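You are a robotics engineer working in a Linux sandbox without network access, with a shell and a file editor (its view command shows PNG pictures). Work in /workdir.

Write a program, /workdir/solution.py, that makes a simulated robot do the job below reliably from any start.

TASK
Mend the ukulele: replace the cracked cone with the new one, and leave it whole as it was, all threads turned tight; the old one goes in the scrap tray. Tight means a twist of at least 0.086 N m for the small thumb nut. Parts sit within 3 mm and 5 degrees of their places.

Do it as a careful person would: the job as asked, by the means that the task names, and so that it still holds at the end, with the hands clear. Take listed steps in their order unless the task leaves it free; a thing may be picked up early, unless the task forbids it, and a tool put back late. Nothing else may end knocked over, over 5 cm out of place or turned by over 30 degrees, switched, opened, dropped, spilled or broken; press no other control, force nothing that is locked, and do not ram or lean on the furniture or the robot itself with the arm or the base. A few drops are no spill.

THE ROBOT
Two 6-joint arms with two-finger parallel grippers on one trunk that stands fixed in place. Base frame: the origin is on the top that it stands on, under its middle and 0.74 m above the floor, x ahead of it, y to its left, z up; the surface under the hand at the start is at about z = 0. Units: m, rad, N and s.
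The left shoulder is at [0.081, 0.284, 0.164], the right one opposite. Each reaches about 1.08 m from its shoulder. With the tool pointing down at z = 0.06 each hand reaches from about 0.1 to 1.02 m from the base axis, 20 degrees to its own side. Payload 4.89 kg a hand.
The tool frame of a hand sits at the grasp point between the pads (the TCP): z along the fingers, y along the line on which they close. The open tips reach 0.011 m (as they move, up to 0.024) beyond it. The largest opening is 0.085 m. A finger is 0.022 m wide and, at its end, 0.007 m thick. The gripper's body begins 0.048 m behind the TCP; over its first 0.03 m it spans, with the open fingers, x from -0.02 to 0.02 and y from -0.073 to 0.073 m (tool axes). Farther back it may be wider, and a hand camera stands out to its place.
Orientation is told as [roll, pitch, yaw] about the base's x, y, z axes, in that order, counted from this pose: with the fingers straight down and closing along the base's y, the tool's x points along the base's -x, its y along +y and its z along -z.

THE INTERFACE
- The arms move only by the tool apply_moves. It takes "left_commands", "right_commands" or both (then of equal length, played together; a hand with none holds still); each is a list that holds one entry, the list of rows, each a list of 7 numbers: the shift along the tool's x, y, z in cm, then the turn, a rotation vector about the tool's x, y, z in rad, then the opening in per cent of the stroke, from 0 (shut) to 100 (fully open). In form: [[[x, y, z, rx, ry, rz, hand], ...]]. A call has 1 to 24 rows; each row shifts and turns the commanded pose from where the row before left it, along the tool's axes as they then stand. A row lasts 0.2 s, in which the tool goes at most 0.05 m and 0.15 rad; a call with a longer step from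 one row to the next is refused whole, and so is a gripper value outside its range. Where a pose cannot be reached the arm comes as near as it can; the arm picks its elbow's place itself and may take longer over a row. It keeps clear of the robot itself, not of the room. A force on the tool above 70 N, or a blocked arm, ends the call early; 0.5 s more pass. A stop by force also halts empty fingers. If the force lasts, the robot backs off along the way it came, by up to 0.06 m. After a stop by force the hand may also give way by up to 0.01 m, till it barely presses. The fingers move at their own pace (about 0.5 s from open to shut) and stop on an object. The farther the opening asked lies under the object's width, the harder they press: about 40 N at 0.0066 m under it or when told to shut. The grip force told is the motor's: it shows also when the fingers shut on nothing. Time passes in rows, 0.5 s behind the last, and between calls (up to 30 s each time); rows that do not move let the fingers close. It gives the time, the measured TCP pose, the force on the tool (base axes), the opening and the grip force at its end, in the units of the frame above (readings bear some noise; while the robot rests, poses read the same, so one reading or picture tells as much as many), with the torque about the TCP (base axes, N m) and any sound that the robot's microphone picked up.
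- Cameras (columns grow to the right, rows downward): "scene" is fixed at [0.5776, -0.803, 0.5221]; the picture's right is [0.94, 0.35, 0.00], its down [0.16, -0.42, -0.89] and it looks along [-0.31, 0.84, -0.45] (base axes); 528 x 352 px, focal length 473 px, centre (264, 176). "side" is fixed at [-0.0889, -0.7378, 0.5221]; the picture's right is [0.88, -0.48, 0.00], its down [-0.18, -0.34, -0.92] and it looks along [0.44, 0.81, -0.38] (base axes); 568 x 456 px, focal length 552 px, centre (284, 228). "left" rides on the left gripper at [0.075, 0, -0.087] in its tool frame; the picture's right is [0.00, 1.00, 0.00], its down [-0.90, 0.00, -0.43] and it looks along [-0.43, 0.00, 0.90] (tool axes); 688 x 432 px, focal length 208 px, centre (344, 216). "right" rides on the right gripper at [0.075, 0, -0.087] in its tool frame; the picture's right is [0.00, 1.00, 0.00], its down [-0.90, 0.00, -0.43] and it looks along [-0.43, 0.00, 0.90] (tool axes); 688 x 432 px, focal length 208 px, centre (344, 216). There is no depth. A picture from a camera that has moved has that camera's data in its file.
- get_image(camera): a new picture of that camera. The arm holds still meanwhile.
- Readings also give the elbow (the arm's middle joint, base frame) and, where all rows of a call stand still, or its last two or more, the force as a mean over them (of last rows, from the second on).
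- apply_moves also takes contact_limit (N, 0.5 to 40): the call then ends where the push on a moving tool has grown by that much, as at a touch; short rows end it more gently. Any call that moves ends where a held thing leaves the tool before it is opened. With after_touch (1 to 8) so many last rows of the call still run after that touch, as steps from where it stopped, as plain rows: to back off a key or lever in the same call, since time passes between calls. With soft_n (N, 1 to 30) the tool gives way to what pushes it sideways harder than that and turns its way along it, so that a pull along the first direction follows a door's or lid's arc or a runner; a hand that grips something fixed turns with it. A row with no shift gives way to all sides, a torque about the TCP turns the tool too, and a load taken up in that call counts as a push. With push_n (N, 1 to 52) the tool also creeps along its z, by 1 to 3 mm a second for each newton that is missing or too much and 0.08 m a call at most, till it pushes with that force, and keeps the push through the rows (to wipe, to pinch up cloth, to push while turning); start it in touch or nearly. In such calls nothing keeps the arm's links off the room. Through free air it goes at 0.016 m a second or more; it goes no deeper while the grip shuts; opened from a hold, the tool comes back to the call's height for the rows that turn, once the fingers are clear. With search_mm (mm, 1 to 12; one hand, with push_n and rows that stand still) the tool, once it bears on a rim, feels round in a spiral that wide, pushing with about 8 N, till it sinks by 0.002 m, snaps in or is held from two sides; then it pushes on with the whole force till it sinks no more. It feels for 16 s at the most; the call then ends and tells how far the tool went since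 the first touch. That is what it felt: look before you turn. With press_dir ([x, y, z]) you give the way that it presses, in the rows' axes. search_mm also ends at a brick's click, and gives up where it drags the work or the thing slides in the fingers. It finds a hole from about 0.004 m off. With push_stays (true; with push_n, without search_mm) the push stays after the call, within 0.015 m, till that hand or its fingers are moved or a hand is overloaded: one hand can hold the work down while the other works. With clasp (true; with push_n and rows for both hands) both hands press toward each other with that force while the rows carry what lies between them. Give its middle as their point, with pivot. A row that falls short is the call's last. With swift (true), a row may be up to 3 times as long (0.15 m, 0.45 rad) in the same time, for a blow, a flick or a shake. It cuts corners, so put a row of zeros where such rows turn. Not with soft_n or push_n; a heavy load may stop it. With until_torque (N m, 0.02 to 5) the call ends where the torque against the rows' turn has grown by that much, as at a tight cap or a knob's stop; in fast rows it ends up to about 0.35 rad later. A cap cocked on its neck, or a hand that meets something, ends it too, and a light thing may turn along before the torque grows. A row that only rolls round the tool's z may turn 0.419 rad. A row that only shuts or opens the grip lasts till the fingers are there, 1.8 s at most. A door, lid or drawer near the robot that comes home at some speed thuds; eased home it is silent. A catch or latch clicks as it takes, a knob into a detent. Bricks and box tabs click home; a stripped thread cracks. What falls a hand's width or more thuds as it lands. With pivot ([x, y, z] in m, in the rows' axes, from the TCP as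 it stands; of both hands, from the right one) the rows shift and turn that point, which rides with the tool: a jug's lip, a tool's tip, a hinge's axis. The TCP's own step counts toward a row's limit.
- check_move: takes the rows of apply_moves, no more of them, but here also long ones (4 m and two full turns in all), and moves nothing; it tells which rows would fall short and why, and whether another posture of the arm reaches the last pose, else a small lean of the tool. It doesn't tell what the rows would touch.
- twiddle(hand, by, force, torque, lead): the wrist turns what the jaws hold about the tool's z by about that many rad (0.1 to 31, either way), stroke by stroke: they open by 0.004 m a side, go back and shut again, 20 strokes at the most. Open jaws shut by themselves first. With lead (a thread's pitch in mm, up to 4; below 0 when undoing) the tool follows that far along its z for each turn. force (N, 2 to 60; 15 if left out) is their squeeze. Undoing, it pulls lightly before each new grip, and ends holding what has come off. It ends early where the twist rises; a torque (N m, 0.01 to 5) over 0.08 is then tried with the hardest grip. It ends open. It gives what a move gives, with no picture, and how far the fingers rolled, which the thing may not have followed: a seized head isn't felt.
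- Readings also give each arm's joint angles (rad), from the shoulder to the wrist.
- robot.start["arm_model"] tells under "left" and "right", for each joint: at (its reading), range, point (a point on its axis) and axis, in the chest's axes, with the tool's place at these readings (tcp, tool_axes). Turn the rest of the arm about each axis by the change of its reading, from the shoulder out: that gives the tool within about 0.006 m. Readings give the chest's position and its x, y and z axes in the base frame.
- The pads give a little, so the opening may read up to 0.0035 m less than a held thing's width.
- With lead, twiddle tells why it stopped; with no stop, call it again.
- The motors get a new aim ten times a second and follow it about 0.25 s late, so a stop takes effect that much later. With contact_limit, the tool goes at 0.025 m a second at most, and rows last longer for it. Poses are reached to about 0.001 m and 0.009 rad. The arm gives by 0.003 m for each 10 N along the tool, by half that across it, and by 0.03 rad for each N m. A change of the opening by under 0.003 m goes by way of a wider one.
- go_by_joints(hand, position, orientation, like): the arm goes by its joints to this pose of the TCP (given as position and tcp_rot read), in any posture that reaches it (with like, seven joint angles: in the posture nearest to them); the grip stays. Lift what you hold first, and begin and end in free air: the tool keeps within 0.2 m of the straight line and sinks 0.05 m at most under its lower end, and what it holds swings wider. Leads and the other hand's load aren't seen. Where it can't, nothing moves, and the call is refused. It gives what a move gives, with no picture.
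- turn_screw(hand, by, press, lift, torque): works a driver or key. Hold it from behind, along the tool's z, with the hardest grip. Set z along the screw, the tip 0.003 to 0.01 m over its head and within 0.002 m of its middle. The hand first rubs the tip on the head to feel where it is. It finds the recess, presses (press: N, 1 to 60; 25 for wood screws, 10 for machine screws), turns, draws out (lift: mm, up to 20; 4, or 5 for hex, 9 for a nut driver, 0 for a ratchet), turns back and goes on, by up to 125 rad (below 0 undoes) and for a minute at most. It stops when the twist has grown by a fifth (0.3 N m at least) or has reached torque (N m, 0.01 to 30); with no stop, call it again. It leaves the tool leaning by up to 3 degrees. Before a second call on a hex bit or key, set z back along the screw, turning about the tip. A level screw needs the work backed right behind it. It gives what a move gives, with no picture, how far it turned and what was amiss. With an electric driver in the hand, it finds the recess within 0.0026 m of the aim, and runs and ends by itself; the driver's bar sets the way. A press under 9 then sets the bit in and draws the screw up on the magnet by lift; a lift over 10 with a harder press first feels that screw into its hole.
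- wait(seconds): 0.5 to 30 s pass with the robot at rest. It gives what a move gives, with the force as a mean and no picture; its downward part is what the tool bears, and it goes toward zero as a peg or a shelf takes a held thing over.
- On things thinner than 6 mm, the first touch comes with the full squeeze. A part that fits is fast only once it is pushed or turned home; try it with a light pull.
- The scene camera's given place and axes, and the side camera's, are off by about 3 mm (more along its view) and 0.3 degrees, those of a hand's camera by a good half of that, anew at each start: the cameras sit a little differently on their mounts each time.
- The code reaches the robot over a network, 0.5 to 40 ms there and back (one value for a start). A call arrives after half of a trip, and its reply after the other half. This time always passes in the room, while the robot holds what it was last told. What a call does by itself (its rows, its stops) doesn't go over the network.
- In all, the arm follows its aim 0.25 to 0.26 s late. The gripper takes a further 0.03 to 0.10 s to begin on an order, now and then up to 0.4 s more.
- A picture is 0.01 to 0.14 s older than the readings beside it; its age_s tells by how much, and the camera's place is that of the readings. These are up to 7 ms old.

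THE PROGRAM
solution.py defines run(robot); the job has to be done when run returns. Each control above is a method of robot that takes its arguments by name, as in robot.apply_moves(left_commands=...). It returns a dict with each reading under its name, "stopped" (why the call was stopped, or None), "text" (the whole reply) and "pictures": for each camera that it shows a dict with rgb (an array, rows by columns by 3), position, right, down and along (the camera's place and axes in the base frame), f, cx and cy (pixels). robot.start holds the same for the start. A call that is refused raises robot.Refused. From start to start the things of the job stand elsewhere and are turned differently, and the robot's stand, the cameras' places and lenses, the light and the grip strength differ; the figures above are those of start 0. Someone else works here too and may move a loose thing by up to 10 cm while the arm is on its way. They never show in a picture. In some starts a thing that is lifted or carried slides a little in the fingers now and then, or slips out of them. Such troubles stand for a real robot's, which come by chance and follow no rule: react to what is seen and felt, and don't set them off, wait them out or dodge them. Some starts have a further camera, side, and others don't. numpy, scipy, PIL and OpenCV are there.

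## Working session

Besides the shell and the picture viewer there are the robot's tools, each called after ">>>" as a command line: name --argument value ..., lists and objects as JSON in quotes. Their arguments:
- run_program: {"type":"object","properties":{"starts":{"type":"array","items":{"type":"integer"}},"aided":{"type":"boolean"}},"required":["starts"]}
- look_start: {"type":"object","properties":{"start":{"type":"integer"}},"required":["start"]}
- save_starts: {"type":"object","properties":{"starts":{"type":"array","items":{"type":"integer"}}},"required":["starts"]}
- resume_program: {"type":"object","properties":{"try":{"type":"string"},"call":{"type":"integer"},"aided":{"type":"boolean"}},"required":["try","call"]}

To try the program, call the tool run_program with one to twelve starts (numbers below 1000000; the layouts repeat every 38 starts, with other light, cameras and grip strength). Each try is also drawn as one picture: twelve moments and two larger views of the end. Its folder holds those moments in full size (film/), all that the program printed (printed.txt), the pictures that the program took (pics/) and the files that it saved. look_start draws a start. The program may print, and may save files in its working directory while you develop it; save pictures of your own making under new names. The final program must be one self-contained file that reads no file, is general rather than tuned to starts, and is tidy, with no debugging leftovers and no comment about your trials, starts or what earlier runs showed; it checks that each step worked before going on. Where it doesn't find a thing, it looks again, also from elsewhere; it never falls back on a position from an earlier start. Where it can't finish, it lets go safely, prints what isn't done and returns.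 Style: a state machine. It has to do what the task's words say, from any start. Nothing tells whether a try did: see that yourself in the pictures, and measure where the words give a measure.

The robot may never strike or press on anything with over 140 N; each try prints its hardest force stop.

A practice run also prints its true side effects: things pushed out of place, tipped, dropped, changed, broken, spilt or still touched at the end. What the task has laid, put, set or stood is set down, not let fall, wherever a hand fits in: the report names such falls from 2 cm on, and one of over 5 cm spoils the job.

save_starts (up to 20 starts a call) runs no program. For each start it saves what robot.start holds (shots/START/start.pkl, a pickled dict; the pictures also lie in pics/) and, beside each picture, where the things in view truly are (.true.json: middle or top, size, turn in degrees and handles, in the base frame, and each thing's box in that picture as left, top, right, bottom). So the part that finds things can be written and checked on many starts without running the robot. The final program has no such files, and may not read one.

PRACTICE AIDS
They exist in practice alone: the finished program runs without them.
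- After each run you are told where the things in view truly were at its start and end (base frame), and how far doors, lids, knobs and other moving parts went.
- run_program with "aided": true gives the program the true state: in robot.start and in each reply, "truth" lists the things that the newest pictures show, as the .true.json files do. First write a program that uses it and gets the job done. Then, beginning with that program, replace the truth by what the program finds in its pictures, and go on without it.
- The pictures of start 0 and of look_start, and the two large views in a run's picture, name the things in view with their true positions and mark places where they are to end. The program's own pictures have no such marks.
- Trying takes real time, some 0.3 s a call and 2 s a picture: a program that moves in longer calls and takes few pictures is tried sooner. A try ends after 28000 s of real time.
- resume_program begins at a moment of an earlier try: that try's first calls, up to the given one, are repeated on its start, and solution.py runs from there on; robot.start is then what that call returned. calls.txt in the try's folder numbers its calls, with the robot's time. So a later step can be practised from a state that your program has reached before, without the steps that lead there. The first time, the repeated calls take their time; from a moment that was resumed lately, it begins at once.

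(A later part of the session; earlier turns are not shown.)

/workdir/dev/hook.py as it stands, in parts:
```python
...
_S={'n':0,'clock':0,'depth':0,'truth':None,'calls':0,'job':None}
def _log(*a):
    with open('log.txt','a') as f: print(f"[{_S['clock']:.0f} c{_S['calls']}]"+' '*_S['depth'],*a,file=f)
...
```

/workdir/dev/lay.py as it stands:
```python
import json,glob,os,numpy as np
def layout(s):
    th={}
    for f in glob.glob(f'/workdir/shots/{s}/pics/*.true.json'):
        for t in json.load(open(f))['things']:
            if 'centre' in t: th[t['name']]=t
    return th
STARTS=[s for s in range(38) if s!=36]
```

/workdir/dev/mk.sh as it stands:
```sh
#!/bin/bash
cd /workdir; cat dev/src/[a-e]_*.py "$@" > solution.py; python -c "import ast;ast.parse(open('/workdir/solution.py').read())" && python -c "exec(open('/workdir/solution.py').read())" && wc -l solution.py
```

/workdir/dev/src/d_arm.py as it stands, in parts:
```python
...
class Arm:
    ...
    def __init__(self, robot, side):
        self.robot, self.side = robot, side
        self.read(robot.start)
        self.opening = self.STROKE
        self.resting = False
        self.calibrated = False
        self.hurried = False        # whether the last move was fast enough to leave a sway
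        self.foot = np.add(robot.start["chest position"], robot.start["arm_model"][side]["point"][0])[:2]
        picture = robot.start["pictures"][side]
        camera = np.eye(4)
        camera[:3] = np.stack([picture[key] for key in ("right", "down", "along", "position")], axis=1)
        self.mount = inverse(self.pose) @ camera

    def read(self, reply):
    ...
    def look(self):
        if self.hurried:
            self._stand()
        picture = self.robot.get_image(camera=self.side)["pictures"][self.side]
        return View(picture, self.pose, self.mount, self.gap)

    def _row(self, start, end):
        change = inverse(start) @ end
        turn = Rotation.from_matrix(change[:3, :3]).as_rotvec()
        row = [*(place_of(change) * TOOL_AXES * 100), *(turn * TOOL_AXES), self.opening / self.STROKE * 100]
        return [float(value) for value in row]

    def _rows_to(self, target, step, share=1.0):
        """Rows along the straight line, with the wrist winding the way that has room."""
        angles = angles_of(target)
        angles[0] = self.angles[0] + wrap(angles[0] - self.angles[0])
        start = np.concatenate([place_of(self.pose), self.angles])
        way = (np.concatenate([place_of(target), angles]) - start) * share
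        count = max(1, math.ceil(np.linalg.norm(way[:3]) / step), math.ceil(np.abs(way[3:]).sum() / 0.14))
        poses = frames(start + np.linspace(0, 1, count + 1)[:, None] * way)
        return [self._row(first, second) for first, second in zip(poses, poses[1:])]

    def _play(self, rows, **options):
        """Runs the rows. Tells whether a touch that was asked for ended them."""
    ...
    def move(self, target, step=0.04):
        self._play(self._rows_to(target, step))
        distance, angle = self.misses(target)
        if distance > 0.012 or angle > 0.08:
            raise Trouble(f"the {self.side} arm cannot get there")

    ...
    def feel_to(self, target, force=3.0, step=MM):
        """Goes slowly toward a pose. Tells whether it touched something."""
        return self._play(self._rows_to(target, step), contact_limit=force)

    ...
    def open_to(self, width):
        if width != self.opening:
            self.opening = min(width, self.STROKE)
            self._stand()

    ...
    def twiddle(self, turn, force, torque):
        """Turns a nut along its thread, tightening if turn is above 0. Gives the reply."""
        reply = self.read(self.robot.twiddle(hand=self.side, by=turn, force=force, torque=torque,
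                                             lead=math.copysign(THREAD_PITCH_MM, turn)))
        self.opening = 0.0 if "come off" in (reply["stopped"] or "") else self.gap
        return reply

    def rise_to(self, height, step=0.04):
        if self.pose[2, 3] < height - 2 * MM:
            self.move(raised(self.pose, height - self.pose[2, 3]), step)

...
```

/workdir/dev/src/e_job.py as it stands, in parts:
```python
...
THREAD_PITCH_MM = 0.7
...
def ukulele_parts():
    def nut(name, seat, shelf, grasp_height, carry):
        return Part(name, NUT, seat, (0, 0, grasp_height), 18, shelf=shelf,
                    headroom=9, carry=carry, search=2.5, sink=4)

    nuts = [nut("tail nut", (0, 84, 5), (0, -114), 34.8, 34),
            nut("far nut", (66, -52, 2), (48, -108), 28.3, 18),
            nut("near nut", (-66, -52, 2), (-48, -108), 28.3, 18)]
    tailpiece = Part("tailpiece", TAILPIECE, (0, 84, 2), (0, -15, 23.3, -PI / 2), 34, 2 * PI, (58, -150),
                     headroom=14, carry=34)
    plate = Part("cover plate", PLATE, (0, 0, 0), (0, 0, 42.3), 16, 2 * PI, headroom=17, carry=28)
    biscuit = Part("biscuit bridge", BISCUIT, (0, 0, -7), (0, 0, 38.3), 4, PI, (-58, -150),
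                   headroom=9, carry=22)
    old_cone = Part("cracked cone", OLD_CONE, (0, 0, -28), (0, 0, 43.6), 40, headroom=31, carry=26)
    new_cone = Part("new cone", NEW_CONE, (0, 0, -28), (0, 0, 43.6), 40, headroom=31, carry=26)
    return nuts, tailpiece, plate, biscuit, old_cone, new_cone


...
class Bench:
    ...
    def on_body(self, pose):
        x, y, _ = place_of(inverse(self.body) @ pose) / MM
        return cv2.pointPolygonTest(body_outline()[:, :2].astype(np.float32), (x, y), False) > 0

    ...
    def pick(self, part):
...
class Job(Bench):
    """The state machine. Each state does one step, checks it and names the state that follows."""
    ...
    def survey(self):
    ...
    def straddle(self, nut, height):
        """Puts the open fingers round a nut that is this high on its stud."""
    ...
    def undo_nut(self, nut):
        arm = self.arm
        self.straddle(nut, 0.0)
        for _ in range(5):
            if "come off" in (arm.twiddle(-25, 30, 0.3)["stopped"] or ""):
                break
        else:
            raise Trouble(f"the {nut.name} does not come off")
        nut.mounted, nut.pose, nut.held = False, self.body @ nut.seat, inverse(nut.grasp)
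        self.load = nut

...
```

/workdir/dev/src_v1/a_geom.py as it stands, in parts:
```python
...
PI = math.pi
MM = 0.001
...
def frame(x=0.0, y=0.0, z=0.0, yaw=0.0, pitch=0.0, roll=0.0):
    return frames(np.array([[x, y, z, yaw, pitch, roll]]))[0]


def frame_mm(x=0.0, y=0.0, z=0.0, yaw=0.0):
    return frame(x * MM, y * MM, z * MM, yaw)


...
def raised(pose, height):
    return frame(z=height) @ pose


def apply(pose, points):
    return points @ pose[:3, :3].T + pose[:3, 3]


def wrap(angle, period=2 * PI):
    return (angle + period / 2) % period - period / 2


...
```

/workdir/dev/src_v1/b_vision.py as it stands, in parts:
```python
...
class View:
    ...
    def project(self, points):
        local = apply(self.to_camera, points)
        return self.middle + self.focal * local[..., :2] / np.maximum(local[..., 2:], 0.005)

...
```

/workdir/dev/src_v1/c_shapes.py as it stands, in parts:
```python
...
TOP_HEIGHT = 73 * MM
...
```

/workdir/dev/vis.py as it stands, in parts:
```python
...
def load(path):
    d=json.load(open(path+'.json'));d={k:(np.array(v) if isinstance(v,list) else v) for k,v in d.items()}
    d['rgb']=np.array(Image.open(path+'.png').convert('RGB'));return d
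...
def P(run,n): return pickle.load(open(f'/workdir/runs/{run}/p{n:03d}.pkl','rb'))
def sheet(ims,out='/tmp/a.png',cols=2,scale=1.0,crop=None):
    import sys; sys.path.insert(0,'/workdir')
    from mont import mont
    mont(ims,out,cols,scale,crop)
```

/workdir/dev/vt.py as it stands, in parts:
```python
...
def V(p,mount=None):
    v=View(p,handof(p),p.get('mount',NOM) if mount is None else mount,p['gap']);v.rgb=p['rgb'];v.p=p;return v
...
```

```bash
cd /workdir; sed -n '/keys/,$p' runs/012_start0/log.txt | cut -c1-260
```

```text
[51 c47] keys ['stopped', 'text', 'clock', 'left_position', 'left_tcp_rot', 'left_wrist_force', 'left_mean force', 'left_wrist_torque', 'left_finger_gap', 'left_grip_force', 'left_joint angles', 'left_elbow', 'right_position', 'right_tcp_rot', 'right_wrist_for
[51 c47] clock: 51.2
left_position: [0.373, -0.0717, 0.1032]
left_tcp_rot: [0.003, -0.004, 0.0]
left_wrist_force: [0.0, 0.4, 0.3]
left_mean force: [0.05, 0.99, 0.41]
left_wrist_torque: [0.04, 0.02, 0.01]
left_finger_gap: 0.0181
left_grip_force: 39.9
left_joint angles: [0.773, 0.342, 0.0, 1.822, 2.164, 1.576, 0.775]
left_elbow: [0.1592, 0.3138, 0.5622]
right_position: [0.2524, -0.6314, 0.6613]
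right_tcp_rot: [-0.009, -0.003, -1.3]
right_wrist_force: [-0.1, -0.5, 0.8]
right_mean force: [0.01, 0.21, 0.2]
right_wrist_torque: [0.01, 0.0, 0.02]
right_finger_gap: 0.0854
right_grip_force: 0.0
right_joint angles: [-1.312, -0.175, 0.0, 0.791, 0.62, 1.58, -0.012]
right_elbow: [0.0515, -0.344, 0.5832]
left joints allow a turn about the tool's z of: [3.84, -2.269]
chest position: [0.0, -0.0001, 0.1638]
chest axes: [[1.0, 0.0, 0.0], [0.0, 1.0, 0.0], [0.0, 0.0, 1.0]]
[60 c55] zero [0.01, -0.01, -0.02, 0.02, -0.01, -0.01, 0.01, -0.04] TRUE(373 -72 f75 y0 t0)
[64 c59] T 0 <373.0 -71.7 103.2|-2.7 -0.2 0.2> [0.0, -0.01, 0.04] [0.04, 0.02, -0.02] TRUE(373 -72 f75 y-3 t0) None
[71 c66] T 1 <373.0 -71.7 103.2|-5.8 -0.2 0.2> [-0.01, 0.05, 0.02] [0.05, 0.04, 0.01] TRUE(373 -72 f75 y-6 t0) None
[78 c73] T 2 <373.0 -71.7 103.2|-8.7 -0.2 0.1> [0.01, 0.03, 0.02] [0.01, 0.01, 0.02] TRUE(373 -72 f75 y-9 t0) None
[86 c80] T 3 <373.0 -71.7 103.2|-11.4 -0.2 0.1> [0.03, 0.03, 0.04] [0.06, 0.06, 0.05] TRUE(373 -72 f75 y-11 t0) None
[93 c87] T 4 <373.0 -71.6 103.2|-14.2 -0.2 0.1> [0.01, -0.01, 0.05] [0.05, 0.0, 0.0] TRUE(373 -72 f75 y-14 t0) None
[101 c94] T 5 <373.0 -71.6 103.2|-16.9 -0.2 0.2> [0.0, 0.0, 0.05] [0.03, 0.01, 0.05] TRUE(373 -72 f75 y-17 t0) None
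[108 c101] T 6 <373.0 -71.6 103.2|-19.9 -0.2 0.1> [0.05, -0.11, 0.07] [0.03, 0.02, -0.07] TRUE(373 -72 f75 y-20 t0) None
[115 c108] T 7 <373.0 -71.7 103.2|-22.6 0.0 0.2> [0.09, 0.0, 0.07] [0.02, 0.02, -0.03] TRUE(373 -72 f75 y-22 t0) None
[123 c115] T 8 <373.3 -71.8 103.2|-25.4 0.0 0.2> [-0.06, 0.11, 0.07] [0.01, 0.01, 0.04] TRUE(373 -72 f75 y-22 t0) None
[130 c122] T 9 <373.1 -71.8 103.1|-28.5 -0.2 0.3> [0.01, 0.03, 0.08] [0.0, 0.0, -0.05] TRUE(373 -72 f75 y-22 t0) None
[137 c129] T 10 <373.3 -71.9 103.1|-31.5 -0.5 0.3> [0.2, -0.08, -0.04] [-0.04, 0.02, 0.0] TRUE(373 -72 f75 y-22 t0) None
[145 c136] T 11 <373.2 -71.8 103.1|-34.2 -0.3 0.1> [0.05, 0.03, 0.02] [-0.02, -0.02, -0.03] TRUE(373 -72 f75 y-22 t0) None
[152 c143] T 12 <373.0 -71.6 103.1|-36.8 -0.4 0.1> [-0.12, -0.01, 0.03] [0.04, 0.04, 0.01] TRUE(373 -72 f75 y-22 t0) None
[160 c150] T 13 <373.0 -71.7 103.1|-39.9 -0.1 0.2> [-0.04, 0.12, 0.08] [0.02, 0.02, 0.04] TRUE(373 -72 f75 y-24 t0) None
[165 c155] shut -> None <372.9 -71.5 103.1|-40.0 -0.2 0.2> F[-1.3, 1.7, 2.1] gap17.3
[168 c158] regrip [0.0, 0.0, 0.01] TRUE(373 -72 f75 y-24 t0)
[172 c162] U 0 <372.8 -71.5 103.1|-36.7 -0.2 0.2> [-0.08, 0.02, -0.06] [-0.03, -0.01, 0.03] TRUE(373 -72 f75 y-21 t0) None
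[176 c166] U 1 <372.8 -71.5 103.2|-33.4 -0.2 0.2> [-0.06, 0.05, -0.02] [-0.05, -0.03, 0.01] TRUE(373 -72 f75 y-18 t0) None
[181 c170] U 2 <372.8 -71.5 103.1|-29.9 -0.2 0.3> [0.01, 0.03, -0.06] [-0.01, -0.02, -0.02] TRUE(373 -72 f75 y-14 t0) None
[185 c174] U 3 <372.8 -71.6 103.1|-26.6 -0.1 0.3> [-0.03, 0.06, -0.03] [0.02, -0.04, -0.02] TRUE(373 -72 f75 y-11 t0) None
[189 c178] U 4 <372.8 -71.6 103.1|-22.9 -0.1 0.3> [-0.06, 0.08, -0.01] [0.01, 0.0, -0.02] TRUE(373 -72 f75 y-8 t0) None
[193 c182] U 5 <372.7 -71.5 103.1|-19.6 -0.5 0.2> [0.1, -0.05, -0.01] [0.01, 0.0, -0.05] TRUE(373 -72 f75 y-4 t0) None
[198 c186] U 6 <372.8 -71.6 103.2|-16.0 -0.3 0.1> [-0.07, -0.08, 0.0] [0.0, -0.01, -0.01] TRUE(373 -72 f75 y-1 t0) None
[203 c190] U 7 <372.8 -71.6 103.2|-12.8 -0.2 0.1> [-0.01, -0.01, -0.01] [-0.03, -0.01, -0.02] TRUE(373 -72 f75 y2 t0) None
[207 c194] U 8 <372.8 -71.6 103.2|-9.1 -0.2 0.1> [0.01, 0.01, -0.03] [0.02, -0.04, 0.0] TRUE(373 -72 f75 y6 t0) None
[211 c198] U 9 <372.9 -71.7 103.2|-5.7 -0.2 0.0> [-0.05, 0.03, -0.02] [-0.04, -0.02, -0.04] TRUE(373 -72 f75 y9 t0) None
[215 c202] U 10 <373.0 -71.9 103.2|-2.1 -0.2 -0.0> [-0.05, 0.02, -0.07] [0.0, 0.0, -0.03] TRUE(373 -72 f75 y13 t0) None
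[220 c206] U 11 <373.1 -71.9 103.2|1.1 -0.2 -0.0> [0.02, 0.0, 0.02] [0.02, -0.01, 0.02] TRUE(373 -72 f75 y16 t0) None
[232 c207]  STOP the twist at the wrist rose to the torque asked for
[232 c207] twiddle 6 15 0.1000 -> . <373.0 -71.6 102.2|-29.8 -0.1 0.0> F[0.3, -0.6, -0.1] gap26.4 rolled 0.349 T[-0.03, 0.01, 0.02]
[232 c207] TW 0.1 TRUE(373 -72 f75 y-16 t0) clock: 231.9
left_position: [0.373, -0.0716, 0.1022]
left_tcp_rot: [0.0, -0.002, -0.52]
left_wrist_force: [0.3, -0.6, -0.1]
left_mean force: [-0.08, 0.04, -0.18]
left_wrist_torque: [-0.03, 0.01, 0.02]
left_finger_gap: 0.0264
left_grip_force: 0.1
left_joint angles: [0.771, 0.342, 0.0, 1.826, 2.171, 1.571, 0.251]
left_elbow: [0.1575, 0.3164, 0.5648]
right_position: [0.2524, -0.6313, 0.6613]
right_tcp_rot: [-0.009, -0.003, -1.3]
right_wrist_force: [0.0, -0.3, 0.1]
right_mean force: [-0.3, -0.16, 0.
[243 c208]  STOP the twist at the wrist rose to the torque asked for
[243 c208] twiddle 6 15 0.1300 -> . <372.8 -71.3 102.3|-36.5 -0.1 0.0> F[-0.3, 0.0, 0.8] gap26.4 rolled 0.035 T[0.0, -0.01, -0.03]
[243 c208] TW 0.13 TRUE(373 -71 f75 y-22 t0) clock: 242.6
left_position: [0.3728, -0.0713, 0.1023]
left_tcp_rot: [0.0, -0.002, -0.637]
left_wrist_force: [-0.3, 0.0, 0.8]
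left_mean force: [-0.21, 0.25, 0.07]
left_wrist_torque: [0.0, -0.01, -0.03]
left_finger_gap: 0.0264
left_grip_force: 0.1
left_joint angles: [0.771, 0.342, 0.0, 1.826, 2.169, 1.571, 0.134]
left_elbow: [0.1575, 0.3164, 0.5648]
right_position: [0.2524, -0.6313, 0.6613]
right_tcp_rot: [-0.009, -0.003, -1.3]
right_wrist_force: [-0.4, 0.1, -0.1]
right_mean force: [-0.01, -0.02, 
[253 c209]  STOP the twist at the wrist rose to the torque asked for
[253 c209] twiddle 6 15 0.1300 -> . <372.5 -71.0 102.3|-39.0 0.0 -0.1> F[0.6, 0.2, -0.4] gap26.4 rolled 0.035 T[0.03, -0.05, 0.01]
[253 c209] TW 0.13 TRUE(372 -71 f75 y-24 t0) clock: 253.2
left_position: [0.3725, -0.071, 0.1023]
left_tcp_rot: [-0.002, 0.0, -0.681]
left_wrist_force: [0.6, 0.2, -0.4]
left_mean force: [-0.17, 0.02, 0.05]
left_wrist_torque: [0.03, -0.05, 0.01]
left_finger_gap: 0.0264
left_grip_force: 0.1
left_joint angles: [0.771, 0.34, 0.0, 1.826, 2.168, 1.569, 0.089]
left_elbow: [0.1561, 0.3143, 0.564]
right_position: [0.2524, -0.6313, 0.6613]
right_tcp_rot: [-0.009, -0.003, -1.3]
right_wrist_force: [-0.3, -0.8, -0.3]
right_mean force: [0.2, -0.12, -0.1
[264 c210]  STOP the twist at the wrist rose to the torque asked for
[264 c210] twiddle 6 15 0.1600 -> . <372.3 -70.7 102.4|-43.1 0.1 -0.1> F[0.4, -0.1, 0.3] gap26.4 rolled 0.035 T[0.01, -0.02, 0.03]
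[264 c210] TW 0.16 TRUE(372 -70 f75 y-28 t0) clock: 263.5
left_position: [0.3723, -0.0707, 0.1024]
left_tcp_rot: [-0.002, 0.002, -0.752]
left_wrist_force: [0.4, -0.1, 0.3]
left_mean force: [0.27, 0.07, 0.08]
left_wrist_torque: [0.01, -0.02, 0.03]
left_finger_gap: 0.0264
left_grip_force: 0.1
left_joint angles: [0.77, 0.34, 0.0, 1.826, 2.164, 1.569, 0.019]
left_elbow: [0.1561, 0.3143, 0.564]
right_position: [0.2524, -0.6313, 0.6613]
right_tcp_rot: [-0.009, -0.003, -1.3]
right_wrist_force: [-0.8, -0.4, 0.5]
right_mean force: [0.02, 0.08, -0.0
[269 c216] pic 9 <240.3 -72.0 121.6|-0.4 0.3 0.0>
[269 c216]   see BODY <305.7 -19.0 73.0|0.5 0.0 0.0> s0.84 
[269 c216] settle <240.1 -71.6 123.3|-0.0 0.0 0.0> 0.0007 -> None <240.3 -72.0 121.6|-0.4 0.3 0.0> F[0.5, 0.4, 0.9] gap30.1
[271 c217] feel_to <240.1 -71.6 103.3|-0.0 0.0 0.0> 5.0000 0.0030 -> False <239.6 -72.2 103.2|0.1 0.3 -0.0> F[0.0, 0.4, 0.2] gap30.1
[272 c219] settle <240.1 -71.6 103.3|-0.0 0.0 0.0> -> None <240.1 -71.3 102.9|0.1 -0.1 0.2> F[0.9, -0.1, 0.0] gap30.1
[284 c220]  STOP the twist at the wrist rose to the torque asked for
[284 c220] twiddle 6 15 0.1300 -> . <240.4 -71.7 102.9|-19.5 0.2 0.2> F[0.3, -0.3, -0.2] gap27.4 rolled 0.314 T[0.02, 0.0, 0.0]
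[284 c220] TW 0.13 TRUE(240 -71 f75 y-20 t0) the twist at the wrist rose to the torque asked for None []
[296 c221]  STOP the twist at the wrist rose to the torque asked for
[296 c221] twiddle 6 15 0.1700 -> . <240.5 -71.8 102.9|-37.2 0.2 0.0> F[-0.9, -0.6, 1.1] gap27.4 rolled 0.209 T[0.01, 0.0, 0.0]
[296 c221] TW 0.17 TRUE(240 -71 f75 y-22 t0) the twist at the wrist rose to the torque asked for None []
[308 c222]  STOP the twist at the wrist rose to the torque asked for
[308 c222] twiddle 6 15 0.2200 -> . <240.2 -72.0 103.0|-56.1 0.1 -0.1> F[0.7, 0.5, 0.7] gap26.3 rolled 0.035 T[-0.02, -0.04, 0.02]
[308 c222] TW 0.22 TRUE(239 -71 f75 y-38 t0) the twist at the wrist rose to the torque asked for None []
[339 c223] twiddle 6 15 0.3000 -> . <239.2 -70.3 102.4|-39.9 0.1 -0.0> F[0.6, -0.8, 0.2] gap27.4 rolled 6.004 T[0.01, -0.03, 0.01]
[339 c223] TW 0.3 TRUE(239 -70 f75 y-51 t0) None None []
[375 c224]  STOP it turns too hard, or the strokes slip, at about 0.37 N m
[375 c224] twiddle 6 15 0.4000 -> . <239.1 -70.1 100.3|-81.8 0.2 -0.1> F[-0.1, 0.4, 0.0] gap27.6 rolled 3.421 T[0.01, -0.01, 0.0]
[375 c224] TW 0.4 TRUE(239 -70 f75 y-53 t0) it turns too hard, or the strokes slip, at about 0.37 N m None []
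[409 c225]  STOP it turns too hard, or the strokes slip, at about 0.37 N m
[409 c225] twiddle 6 15 0.5500 -> . <238.8 -69.9 99.3|-93.9 0.2 0.0> F[1.0, 0.0, 0.1] gap26.3 rolled 2.793 T[0.0, 0.03, 0.0]
[409 c225] TW 0.55 TRUE(239 -70 f75 y-63 t0) it turns too hard, or the strokes slip, at about 0.37 N m None []
```

```bash
cd /workdir; for s in 7 5 0 4; do echo s$s; tac runs/011_start$s/log.txt | sed '/> pick tail nut/q' | tac | grep -E 'twiddle|lower|STOP|TRUE.*f7[0-9] ' | grep -v '~'| cut -c1-150 | head -12; done; grep -h -E ' lower|wriggle' runs/011_start*/log.txt | awk '{ if ($3=="wriggle") printf "W "; else {split($6,a,"|"); printf "%s:%.1f ", a[1], $10*1000}} END{print ""}'
```

```text
s7
[1452 c598]     see NUT <356.0 -81.3 73.0|0.1 0.0 0.0> s0.86 TRUE(356 -81 f73 y-137 t0)
[1454 c601]    see NUT <355.9 -81.1 73.0|0.1 0.0 0.0> s0.85 TRUE(356 -81 f73 y-137 t0)
[1463 c612]     see NUT <356.0 -81.8 73.0|0.1 0.0 0.0> s0.70 TRUE(356 -82 f73 y-137 t0)
[1474 c623]  lower <352.3 116.6 82.0|0.9 0.0 0.0> -> 0.0004 <-0.2 0.0 -35.4|-0.0 -0.1 0.3>
[1539 c624] twiddle 20 15 0.1300 -> . <352.0 116.7 116.4|179.8 -0.5 -0.4> F[0.0, -0.9, 0.0] gap26.3 rolled 18.85 T[0.0, 0.0, 0.01]
[1624 c643] twiddle 25 15 0.1300 -> . <351.9 116.5 112.4|179.2 -0.4 -0.5> F[0.2, -0.1, -0.5] gap26.3 rolled 18.85 T[0.01, -0.01, -0.02]
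[1654 c664]  STOP the jaws are shut, and hold nothing
[1654 c664] twiddle 25 15 0.1300 -> . <352.1 116.4 117.2|-0.3 -0.1 0.1> F[-0.3, 1.1, -0.6] gap0.0 rolled 0.0 T[-0.02, 0.02, 0.03]
[1664 c677]  STOP the grip shut on nothing
[1664 c677] twiddle 25 15 0.1300 -> . <351.3 116.7 118.0|-0.3 -0.2 -0.0> F[0.9, -0.4, -0.3] gap0.2 rolled 0.0 T[-0.04, 0.03, -0.01]
[1694 c686]  STOP the twist at the wrist rose to the torque asked for
[1694 c686] twiddle 25 15 0.1300 -> . <352.2 116.8 113.7|-28.5 -0.4 -0.2> F[-0.5, 0.1, -0.3] gap26.4 rolled 3.211 T[0.01, 0.02, -0.02]
s5
[1391 c572]     see NUT <355.5 -132.0 73.0|0.1 0.0 0.0> s0.86 TRUE(356 -132 f73 y-2 t0)
[1394 c575]    see NUT <355.6 -131.8 73.0|0.1 0.0 0.0> s0.85 TRUE(356 -132 f73 y-2 t0)
[1397 c579]     see NUT <355.2 -131.5 73.0|0.1 0.0 0.0> s0.68 TRUE(356 -131 f73 y-2 t1)
[1409 c590]  lower <351.7 66.5 82.0|1.2 0.0 0.0> -> 0.0002 <-0.4 -0.1 -35.7|-0.0 -0.3 -0.2>
[1468 c591] twiddle 20 15 0.1300 -> . <351.5 66.4 115.5|-180.0 0.1 -0.6> F[0.7, 0.1, -0.7] gap27.5 rolled 18.85 T[0.02, 0.02, -0.01]
[1549 c603] twiddle 25 15 0.1300 -> . <350.9 66.7 111.2|179.5 0.0 -0.1> F[0.5, -0.6, -0.3] gap27.8 rolled 18.85 T[0.01, -0.02, 0.01]
[1587 c622]  STOP the grip shut on nothing
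[1587 c622] twiddle 25 15 0.1300 -> . <351.3 66.0 117.3|-6.4 0.1 0.0> F[-0.3, -0.2, 0.2] gap0.1 rolled 0.017 T[-0.04, 0.01, -0.01]
[1600 c637]  STOP the grip shut on nothing
[1600 c637] twiddle 25 15 0.1300 -> . <351.3 66.7 117.0|0.1 0.0 -0.1> F[0.4, -0.7, 0.6] gap0.0 rolled 0.0 T[0.03, 0.01, -0.02]
[1608 c645]  STOP the jaws are shut, and hold nothing
[1608 c645] twiddle 25 15 0.1300 -> . <351.4 67.4 116.9|-0.2 -0.1 0.2> F[-0.1, 0.2, 0.6] gap0.0 rolled 0.0 T[-0.01, 0.0, -0.01]
s0
[1465 c628]     see NUT <306.5 -130.5 73.0|0.0 0.0 0.0> s0.81 TRUE(307 -130 f73 y0 t0)
[1467 c631]    see NUT <306.2 -130.6 73.0|0.0 0.0 0.0> s0.83 TRUE(307 -130 f73 y0 t0)
[1474 c639]     see NUT <306.4 -131.0 73.0|0.0 0.0 0.0> s0.70 TRUE(307 -131 f73 y0 t1)
[1492 c658]  lower <303.8 66.8 82.0|0.5 0.0 0.0> -> 0.0001 <-0.0 -0.2 -36.1|-0.0 0.2 -0.2>
[1552 c659] twiddle 20 15 0.1300 -> . <303.6 67.2 115.6|169.6 -0.3 0.4> F[0.6, 0.8, 0.5] gap27.6 rolled 19.024 T[0.01, -0.03, 0.0]
[1652 c679]  STOP the twist at the wrist rose to the torque asked for
[1652 c679] twiddle 25 15 0.1300 -> . <303.2 66.8 112.4|-19.6 -0.1 0.9> F[0.6, -1.0, 0.2] gap26.3 rolled 19.076 T[-0.02, 0.06, 0.02]
[1657 c685]    see NUT <303.7 67.2 78.0|0.5 0.0 0.0> s0.61 TRUE(304 67 f78 y-34 t0)
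[1660 c689]    see PLATE <305.1 -16.3 73.0|0.7 0.0 0.0> s0.82 TRUE(305 -16 f73 y1 t0)
[1666 c694]    see TAILPIECE <304.7 66.5 75.0|1.2 0.0 0.0> s0.56 TRUE(305 67 f75 y1 t0)
s4
[1465 c654]     see NUT <354.6 -132.2 73.0|-0.1 0.0 0.0> s0.85 TRUE(355 -132 f73 y1 t0)
[1468 c657]    see NUT <354.5 -132.3 73.0|-0.1 0.0 0.0> s0.87 TRUE(355 -132 f73 y1 t0)
[1474 c664]     see NUT <354.7 -132.1 73.0|-0.1 0.0 0.0> s0.70 TRUE(355 -132 f73 y1 t0)
[1491 c683]  lower <352.3 65.8 82.0|0.9 0.0 0.0> -> 0.0027 <0.1 -0.2 -34.4|-0.0 -0.1 -0.2>
[1497 c690]  lower <352.7 66.1 82.0|0.7 0.0 0.0> -> 0.0001 <0.1 -0.2 -34.4|-0.0 -0.1 -0.2>
[1525 c691]  STOP the grip shut on nothing
[1525 c691] twiddle 20 15 0.1300 -> . <352.6 66.2 121.1|-69.5 0.1 -0.5> F[0.3, -0.3, 1.0] gap0.0 rolled 4.974 T[-0.02, 0.03, 0.01]
[1599 c708] twiddle 25 15 0.1300 -> . <351.6 65.8 111.1|179.7 0.2 0.0> F[1.1, -0.9, 0.2] gap26.3 rolled 18.85 T[0.0, -0.01, 0.02]
[1688 c721]  STOP the twist at the wrist rose to the torque asked for
[1688 c721] twiddle 25 15 0.1300 -> . <351.5 66.0 111.7|-43.3 0.1 -0.3> F[-0.1, -0.1, 0.4] gap26.5 rolled 17.087 T[0.0, 0.03, -0.02]
[1693 c727]    see NUT <351.5 65.6 78.0|1.0 0.0 0.0> s0.60 TRUE(352 66 f78 y152 t0)
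[1696 c731]    see PLATE <352.3 -18.5 73.0|1.2 0.0 0.0> s0.80 TRUE(353 -18 f73 y1 t0)
73.0:-0.9 73.0:0.8 73.0:0.1 73.0:0.0 0.0:-0.0 73.0:0.7 4.0:-0.0 45.0:5.2 45.0:26.7 W 45.0:23.0 W 45.0:1.1 66.0:-0.1 73.0:0.0 75.0:7.2 75.0:8.0 W 79.0:3.0 79.0:2.6 W 79.0:0.0 82.0:0.1 73.0:-1.5 73.0:-0.1 73.0:0.0 73.0:0.9 0.0:-0.2 73.0:0.4 4.0:-0.1 45.0:26.1 45.0:1.7 W 66.0:-0.4 73.0:0.0 75.0:1.0 79.0:0.4 79.0:2.3 79.0:0.3 82.0:2.0 82.0:0.1 73.0:-1.2 73.0:1.1 73.0:-2.0 73.0:-2.2 0.0:0.0 73.0:0.6 4.0:0.0 45.0:31.0 45.0:15.2 W 66.0:-0.7 73.0:-0.2 75.0:-0.1 79.0:0.3 79.0:0.2 82.0:0.1 73.0:-0.5 73.0:0.3 73.0:0.9 73.0:-1.9 0.0:-0.1 73.0:0.5 4.0:-0.1 45.0:0.0 73.0:-0.4 73.0:0.5 73.0:1.1 73.0:0.2 0.0:-0.1 73.0:0.3 4.0:-0.2 45.0:26.5 45.0:28.3 W 45.0:2.9 W 66.0:5.7 66.0:5.6 W 73.0:-0.2 75.0:7.8 75.0:7.8 W 79.0:2.2 79.0:0.2 79.0:2.5 79.0:0.3 82.0:2.7 82.0:0.1 73.0:0.3 73.0:-0.6 73.0:-1.5 73.0:0.0 0.0:-0.0 73.0:0.6 4.0:0.1 45.0:-0.1 66.0:-0.2 73.0:0.0 75.0:9.0 75.0:2.9 W 79.0:2.4 79.0:3.0 W 79.0:2.5 79.0:0.1 82.0:0.2 73.0:-0.5 73.0:0.3 73.0:-0.1 73.0:-0.1 0.0:0.2 73.0:1.1 73.0:1.2 73.0:0.2 73.0:-1.1 0.0:-0.0 73.0:0.4 4.0:-0.2 45.0:-0.1 66.0:-0.6 73.0:0.1 75.0:2.3 75.0:2.2 W 79.0:0.0 79.0:2.6 79.0:2.2 W 82.0:0.4 73.0:-0.9 73.0:1.5 73.0:0.6 73.0:-1.6 0.0:0.5 73.0:0.6 4.0:-0.1 45.0:0.2 66.0:-0.5 73.0:0.1 75.0:15.5 75.0:15.7 W 75.0:15.8 W 75.0:15.8 W 73.0:-0.3 73.0:2.5 73.0:-0.2 73.0:-0.1 0.0:0.7 73.0:0.3 4.0:0.2 45.0:24.8 45.0:6.9 W 66.0:-0.7 73.0:-0.5 75.0:1.3 79.0:3.0 79.0:0.2 79.0:0.1 82.0:0.0 
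```

```bash
cd /workdir; cat > /tmp/t3.py <<'E'
exec(open('/workdir/dev/vt.py').read())
def flat(v,body,z,xr,yr,res=0.5,step=20):
    xs=np.arange(xr[0],xr[1],res);ys=np.arange(yr[0],yr[1],res)
    X,Y=np.meshgrid(xs,ys,indexing='ij');pts=apply(body,np.dstack([X,Y,X*0+z])*MM)
    im=cv2.remap(v.rgb,v.project(pts).astype(np.float32),None,cv2.INTER_CUBIC)
    for x in range(-300,300,step):
        for y in range(-600,300,step):
            if xr[0]<=x<xr[1] and yr[0]<=y<yr[1]:
                cv2.drawMarker(im,(int((y-yr[0])/res),int((x-xr[0])/res)),(255,0,0) if x*y==0 or y%100==0 else (0,255,0),cv2.MARKER_CROSS,5)
    return im
if __name__=='__main__':
  a=V(P('011_start0',1),P('011_start0',9)['mount']);b=P('011_start0',9)['body']
  sheet([flat(a,b,0,(-140,140),(-460,140),0.5),flat(a,b,-45,(-140,140),(-460,140),0.5)],cols=1)
E
python /tmp/t3.py
```

```text
(no output)
```

View /tmp/a.png

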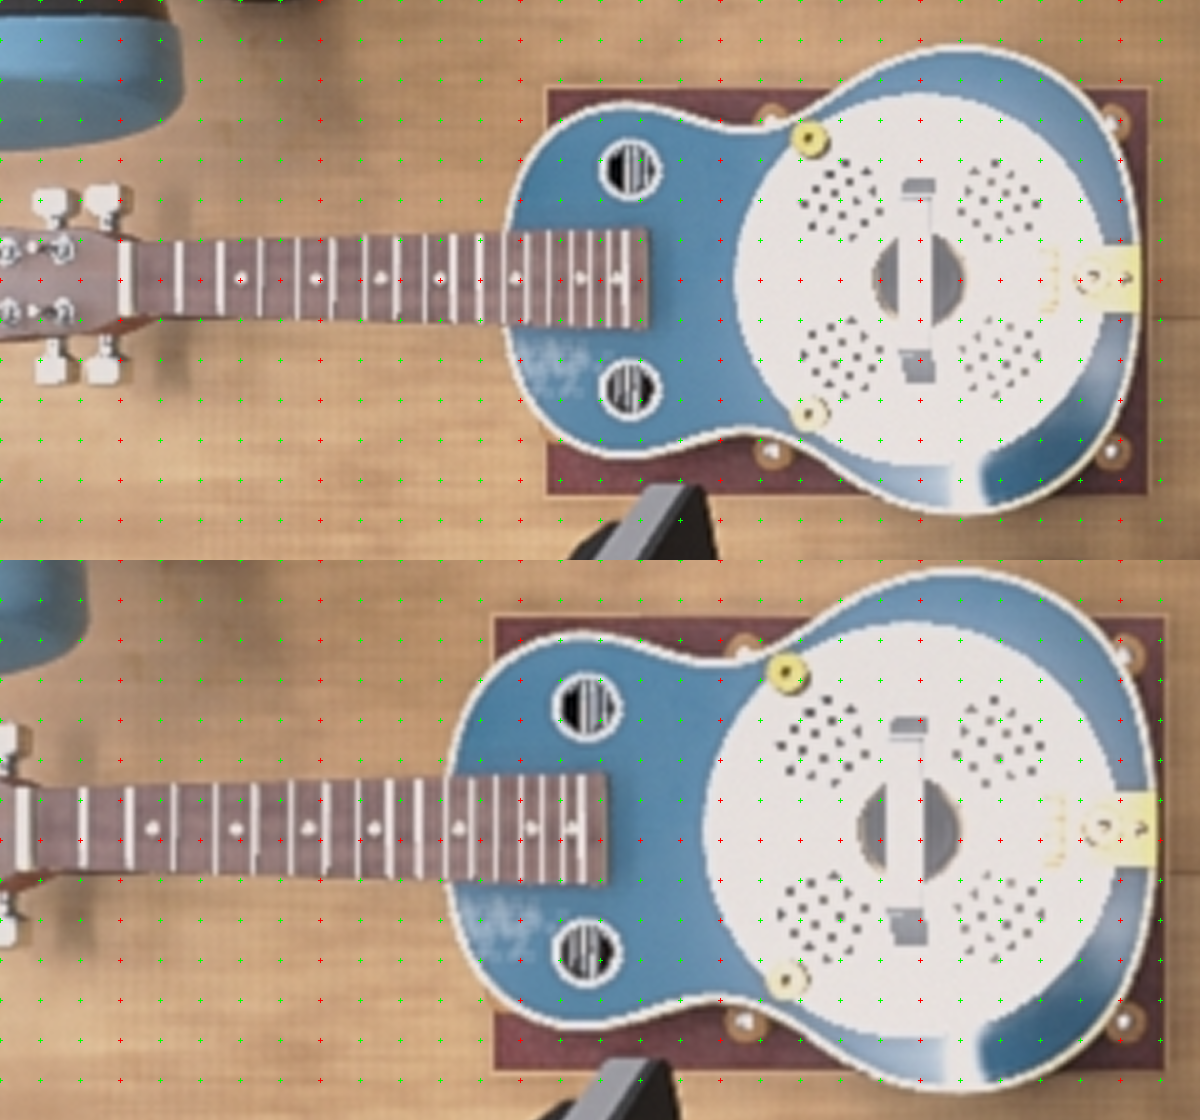

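```bash
cd /workdir; python - <<'E'
import json,glob
for s in (0,1,3,22,25):
    for f in glob.glob(f'shots/{s}/pics/*scene*.true.json')+glob.glob(f'shots/{s}/*scene*.true.json'):
        d=json.load(open(f));d=d if isinstance(d,list) else d.get('things',d)
        print(s,[ {k:v for k,v in t.items() if k!='box'} for t in d if t['name'] in('leaflet',)])
E
python - <<'E'
p='/workdir/dev/src/d_arm.py';s=open(p).read()
s=s.replace('''        angles[0] = self.angles[0] + wrap(angles[0] - self.angles[0])
''','''        about = self.angles[0] if abs(wrap(angles[0] - self.angles[0])) < 0.4 else self.mid_yaw
        angles[0] = about + wrap(angles[0] - about)
''').replace('''        self.resting = False
        self.calibrated''','''        self.mid_yaw = -0.9 if side == "left" else 0.9      # the middle of the wrist's range
        self.resting = False
        self.calibrated''').replace("math.copysign(THREAD_PITCH_MM, turn)","math.copysign(0.05, turn)")
open(p,'w').write(s)
p='/workdir/dev/src/e_job.py';s=open(p).read()
s=s.replace("(0, -114), 34.8, 34)","(0, -114), 30.0, 34)").replace("28.3, 18)","27.3, 18)").replace("self.straddle(nut, 0.0)","self.straddle(nut, nut.sink)")
s=s.replace("(0, 0, 38.3), 4","(0, 0, 39.0), 4")
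open(p,'w').write(s)
E
cat > /tmp/x.py <<'E'

def run(robot):
  try:
    j=Job(robot);_S['job']=j;j.survey();a=j.left
    rng=np.random.default_rng(int(j.tray[0,3]*1e6));U=rng.uniform;rec=[]
    Job.check_hold=lambda s,v=None:False
    def truth(part,near):
        a.read(robot.wait(seconds=1.5));a.look()
        name='small thumb nut' if part in j.nuts else part.name
        c=[t for t in _S['truth'] if t['name']==name and 'centre' in t]
        return min(c,key=lambda t:np.linalg.norm(np.array(t['centre'][:2])-near[:2])) if c else None
    def drop(part,x,y,h,lean,yaw,speed):
        at=j.body@frame_mm(x,y);ground=TOP_HEIGHT if j.on_body(at) or part in(j.plate,j.new_cone) else 0
        a.rise_to(0.165,0.01)
        T=frame(at[0,3],at[1,3],0.17,yaw,lean);a.move(T,0.02)
        a.feel_to(raised(T,ground+h*MM-0.17-(T[:3,:3]@part.held[:3,3])[2]),3.0,5*MM)
        d=U(0,2*PI);a.opening=part.width+0.02
        P1=[frame(np.cos(d)*speed*k,np.sin(d)*speed*k)@a.pose for k in range(3)]
        j.load=None
        try: a._play([a._row(p,q) for p,q in zip(P1,P1[1:])])
        except Trouble: pass
        a.rise_to(0.19,0.02);a.open_to(0.085)
        a.move(frame(at[0,3]+U(-.02,.02),at[1,3]+U(-.03,.03),0.2));t=truth(part,at[:3,3]);n0=_S['n'];_log('DROP',part.name,t)
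        if t is None: return
        c=np.array(t['centre'])+U(-.006,.006,3);big=part in(j.plate,j.new_cone)
        for yaw in (-160,-70,20,110):
            try: a.move(frame(c[0],c[1],max(c[2]+(0.10 if big else 0.055),0.125),np.radians(yaw)));a.look()
            except Trouble: break
        rec.append(dict(name=part.name,first=n0,last=_S['n'],truth=t,at=at,body=j.body));_pk.dump(rec,open('drops.pkl','wb'))
        part.pose=frame(*t['centre'])
    spots=[(U(-50,50),U(-125,-100),U(10,30)),(rng.choice([-1,1])*U(20,60),U(-70,-30),U(10,30)),(U(-170,-135),U(-100,100),U(30,50))]
    for nut,(x,y,h) in zip(j.nuts,spots):
        j.undo_nut(nut);a.rise_to(a.pose[2,3]+0.012,0.006);a.look()
        drop(nut,x,y,h,U(-0.9,0.3) if x<-130 else U(-0.9,0.9),U(-1.5,1.5),U(0,0.01))
    j.pick(j.tailpiece);x,y=[(U(-60,60),U(-160,-120)),(U(-70,-30),U(-60,40)),(U(-70,-30),U(-160,-90)),(U(-105,-75),U(-100,0))][rng.integers(4)]
    drop(j.tailpiece,x,y,U(25,45),U(-1,1),U(-1.5,1.5),U(0,0.012))
    j.pick(j.plate);drop(j.plate,U(-30,30),U(125,175),20,0,0,0.005)
    j.pick(j.biscuit);r=U(30,85);w=U(-1,1)
    drop(j.biscuit,r*np.sin(w),-r*np.cos(w),U(8,25),U(-.6,.6),U(-1.5,1.5),U(0,0.012))
  except Exception:
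    _log(_tb.format_exc());print(_tb.format_exc()[-200:])
E
dev/mk.sh dev/hook.py /tmp/x.py
```

```text
0 [{'name': 'leaflet', 'centre': [0.583, -0.13, 0.133], 'size': [0.42, 0.193, 0.265], 'yaw': -84.0, 'tilt': 0, 'foot_top_z': [0.0, 0.265]}]
1 [{'name': 'leaflet', 'centre': [0.654, -0.073, 0.133], 'size': [0.42, 0.193, 0.265], 'yaw': -94.0, 'tilt': 0, 'foot_top_z': [0.0, 0.265]}]
3 [{'name': 'leaflet', 'centre': [0.614, -0.152, 0.133], 'size': [0.42, 0.193, 0.265], 'yaw': -93.0, 'tilt': 0, 'foot_top_z': [0.0, 0.265]}]
22 [{'name': 'leaflet', 'centre': [0.541, -0.177, 0.133], 'size': [0.42, 0.193, 0.265], 'yaw': -93.0, 'tilt': 0, 'foot_top_z': [0.0, 0.265]}]
25 [{'name': 'leaflet', 'centre': [0.632, -0.105, 0.133], 'size': [0.42, 0.193, 0.265], 'yaw': -90.0, 'tilt': 0, 'foot_top_z': [0.0, 0.265]}]
1275 solution.py
```

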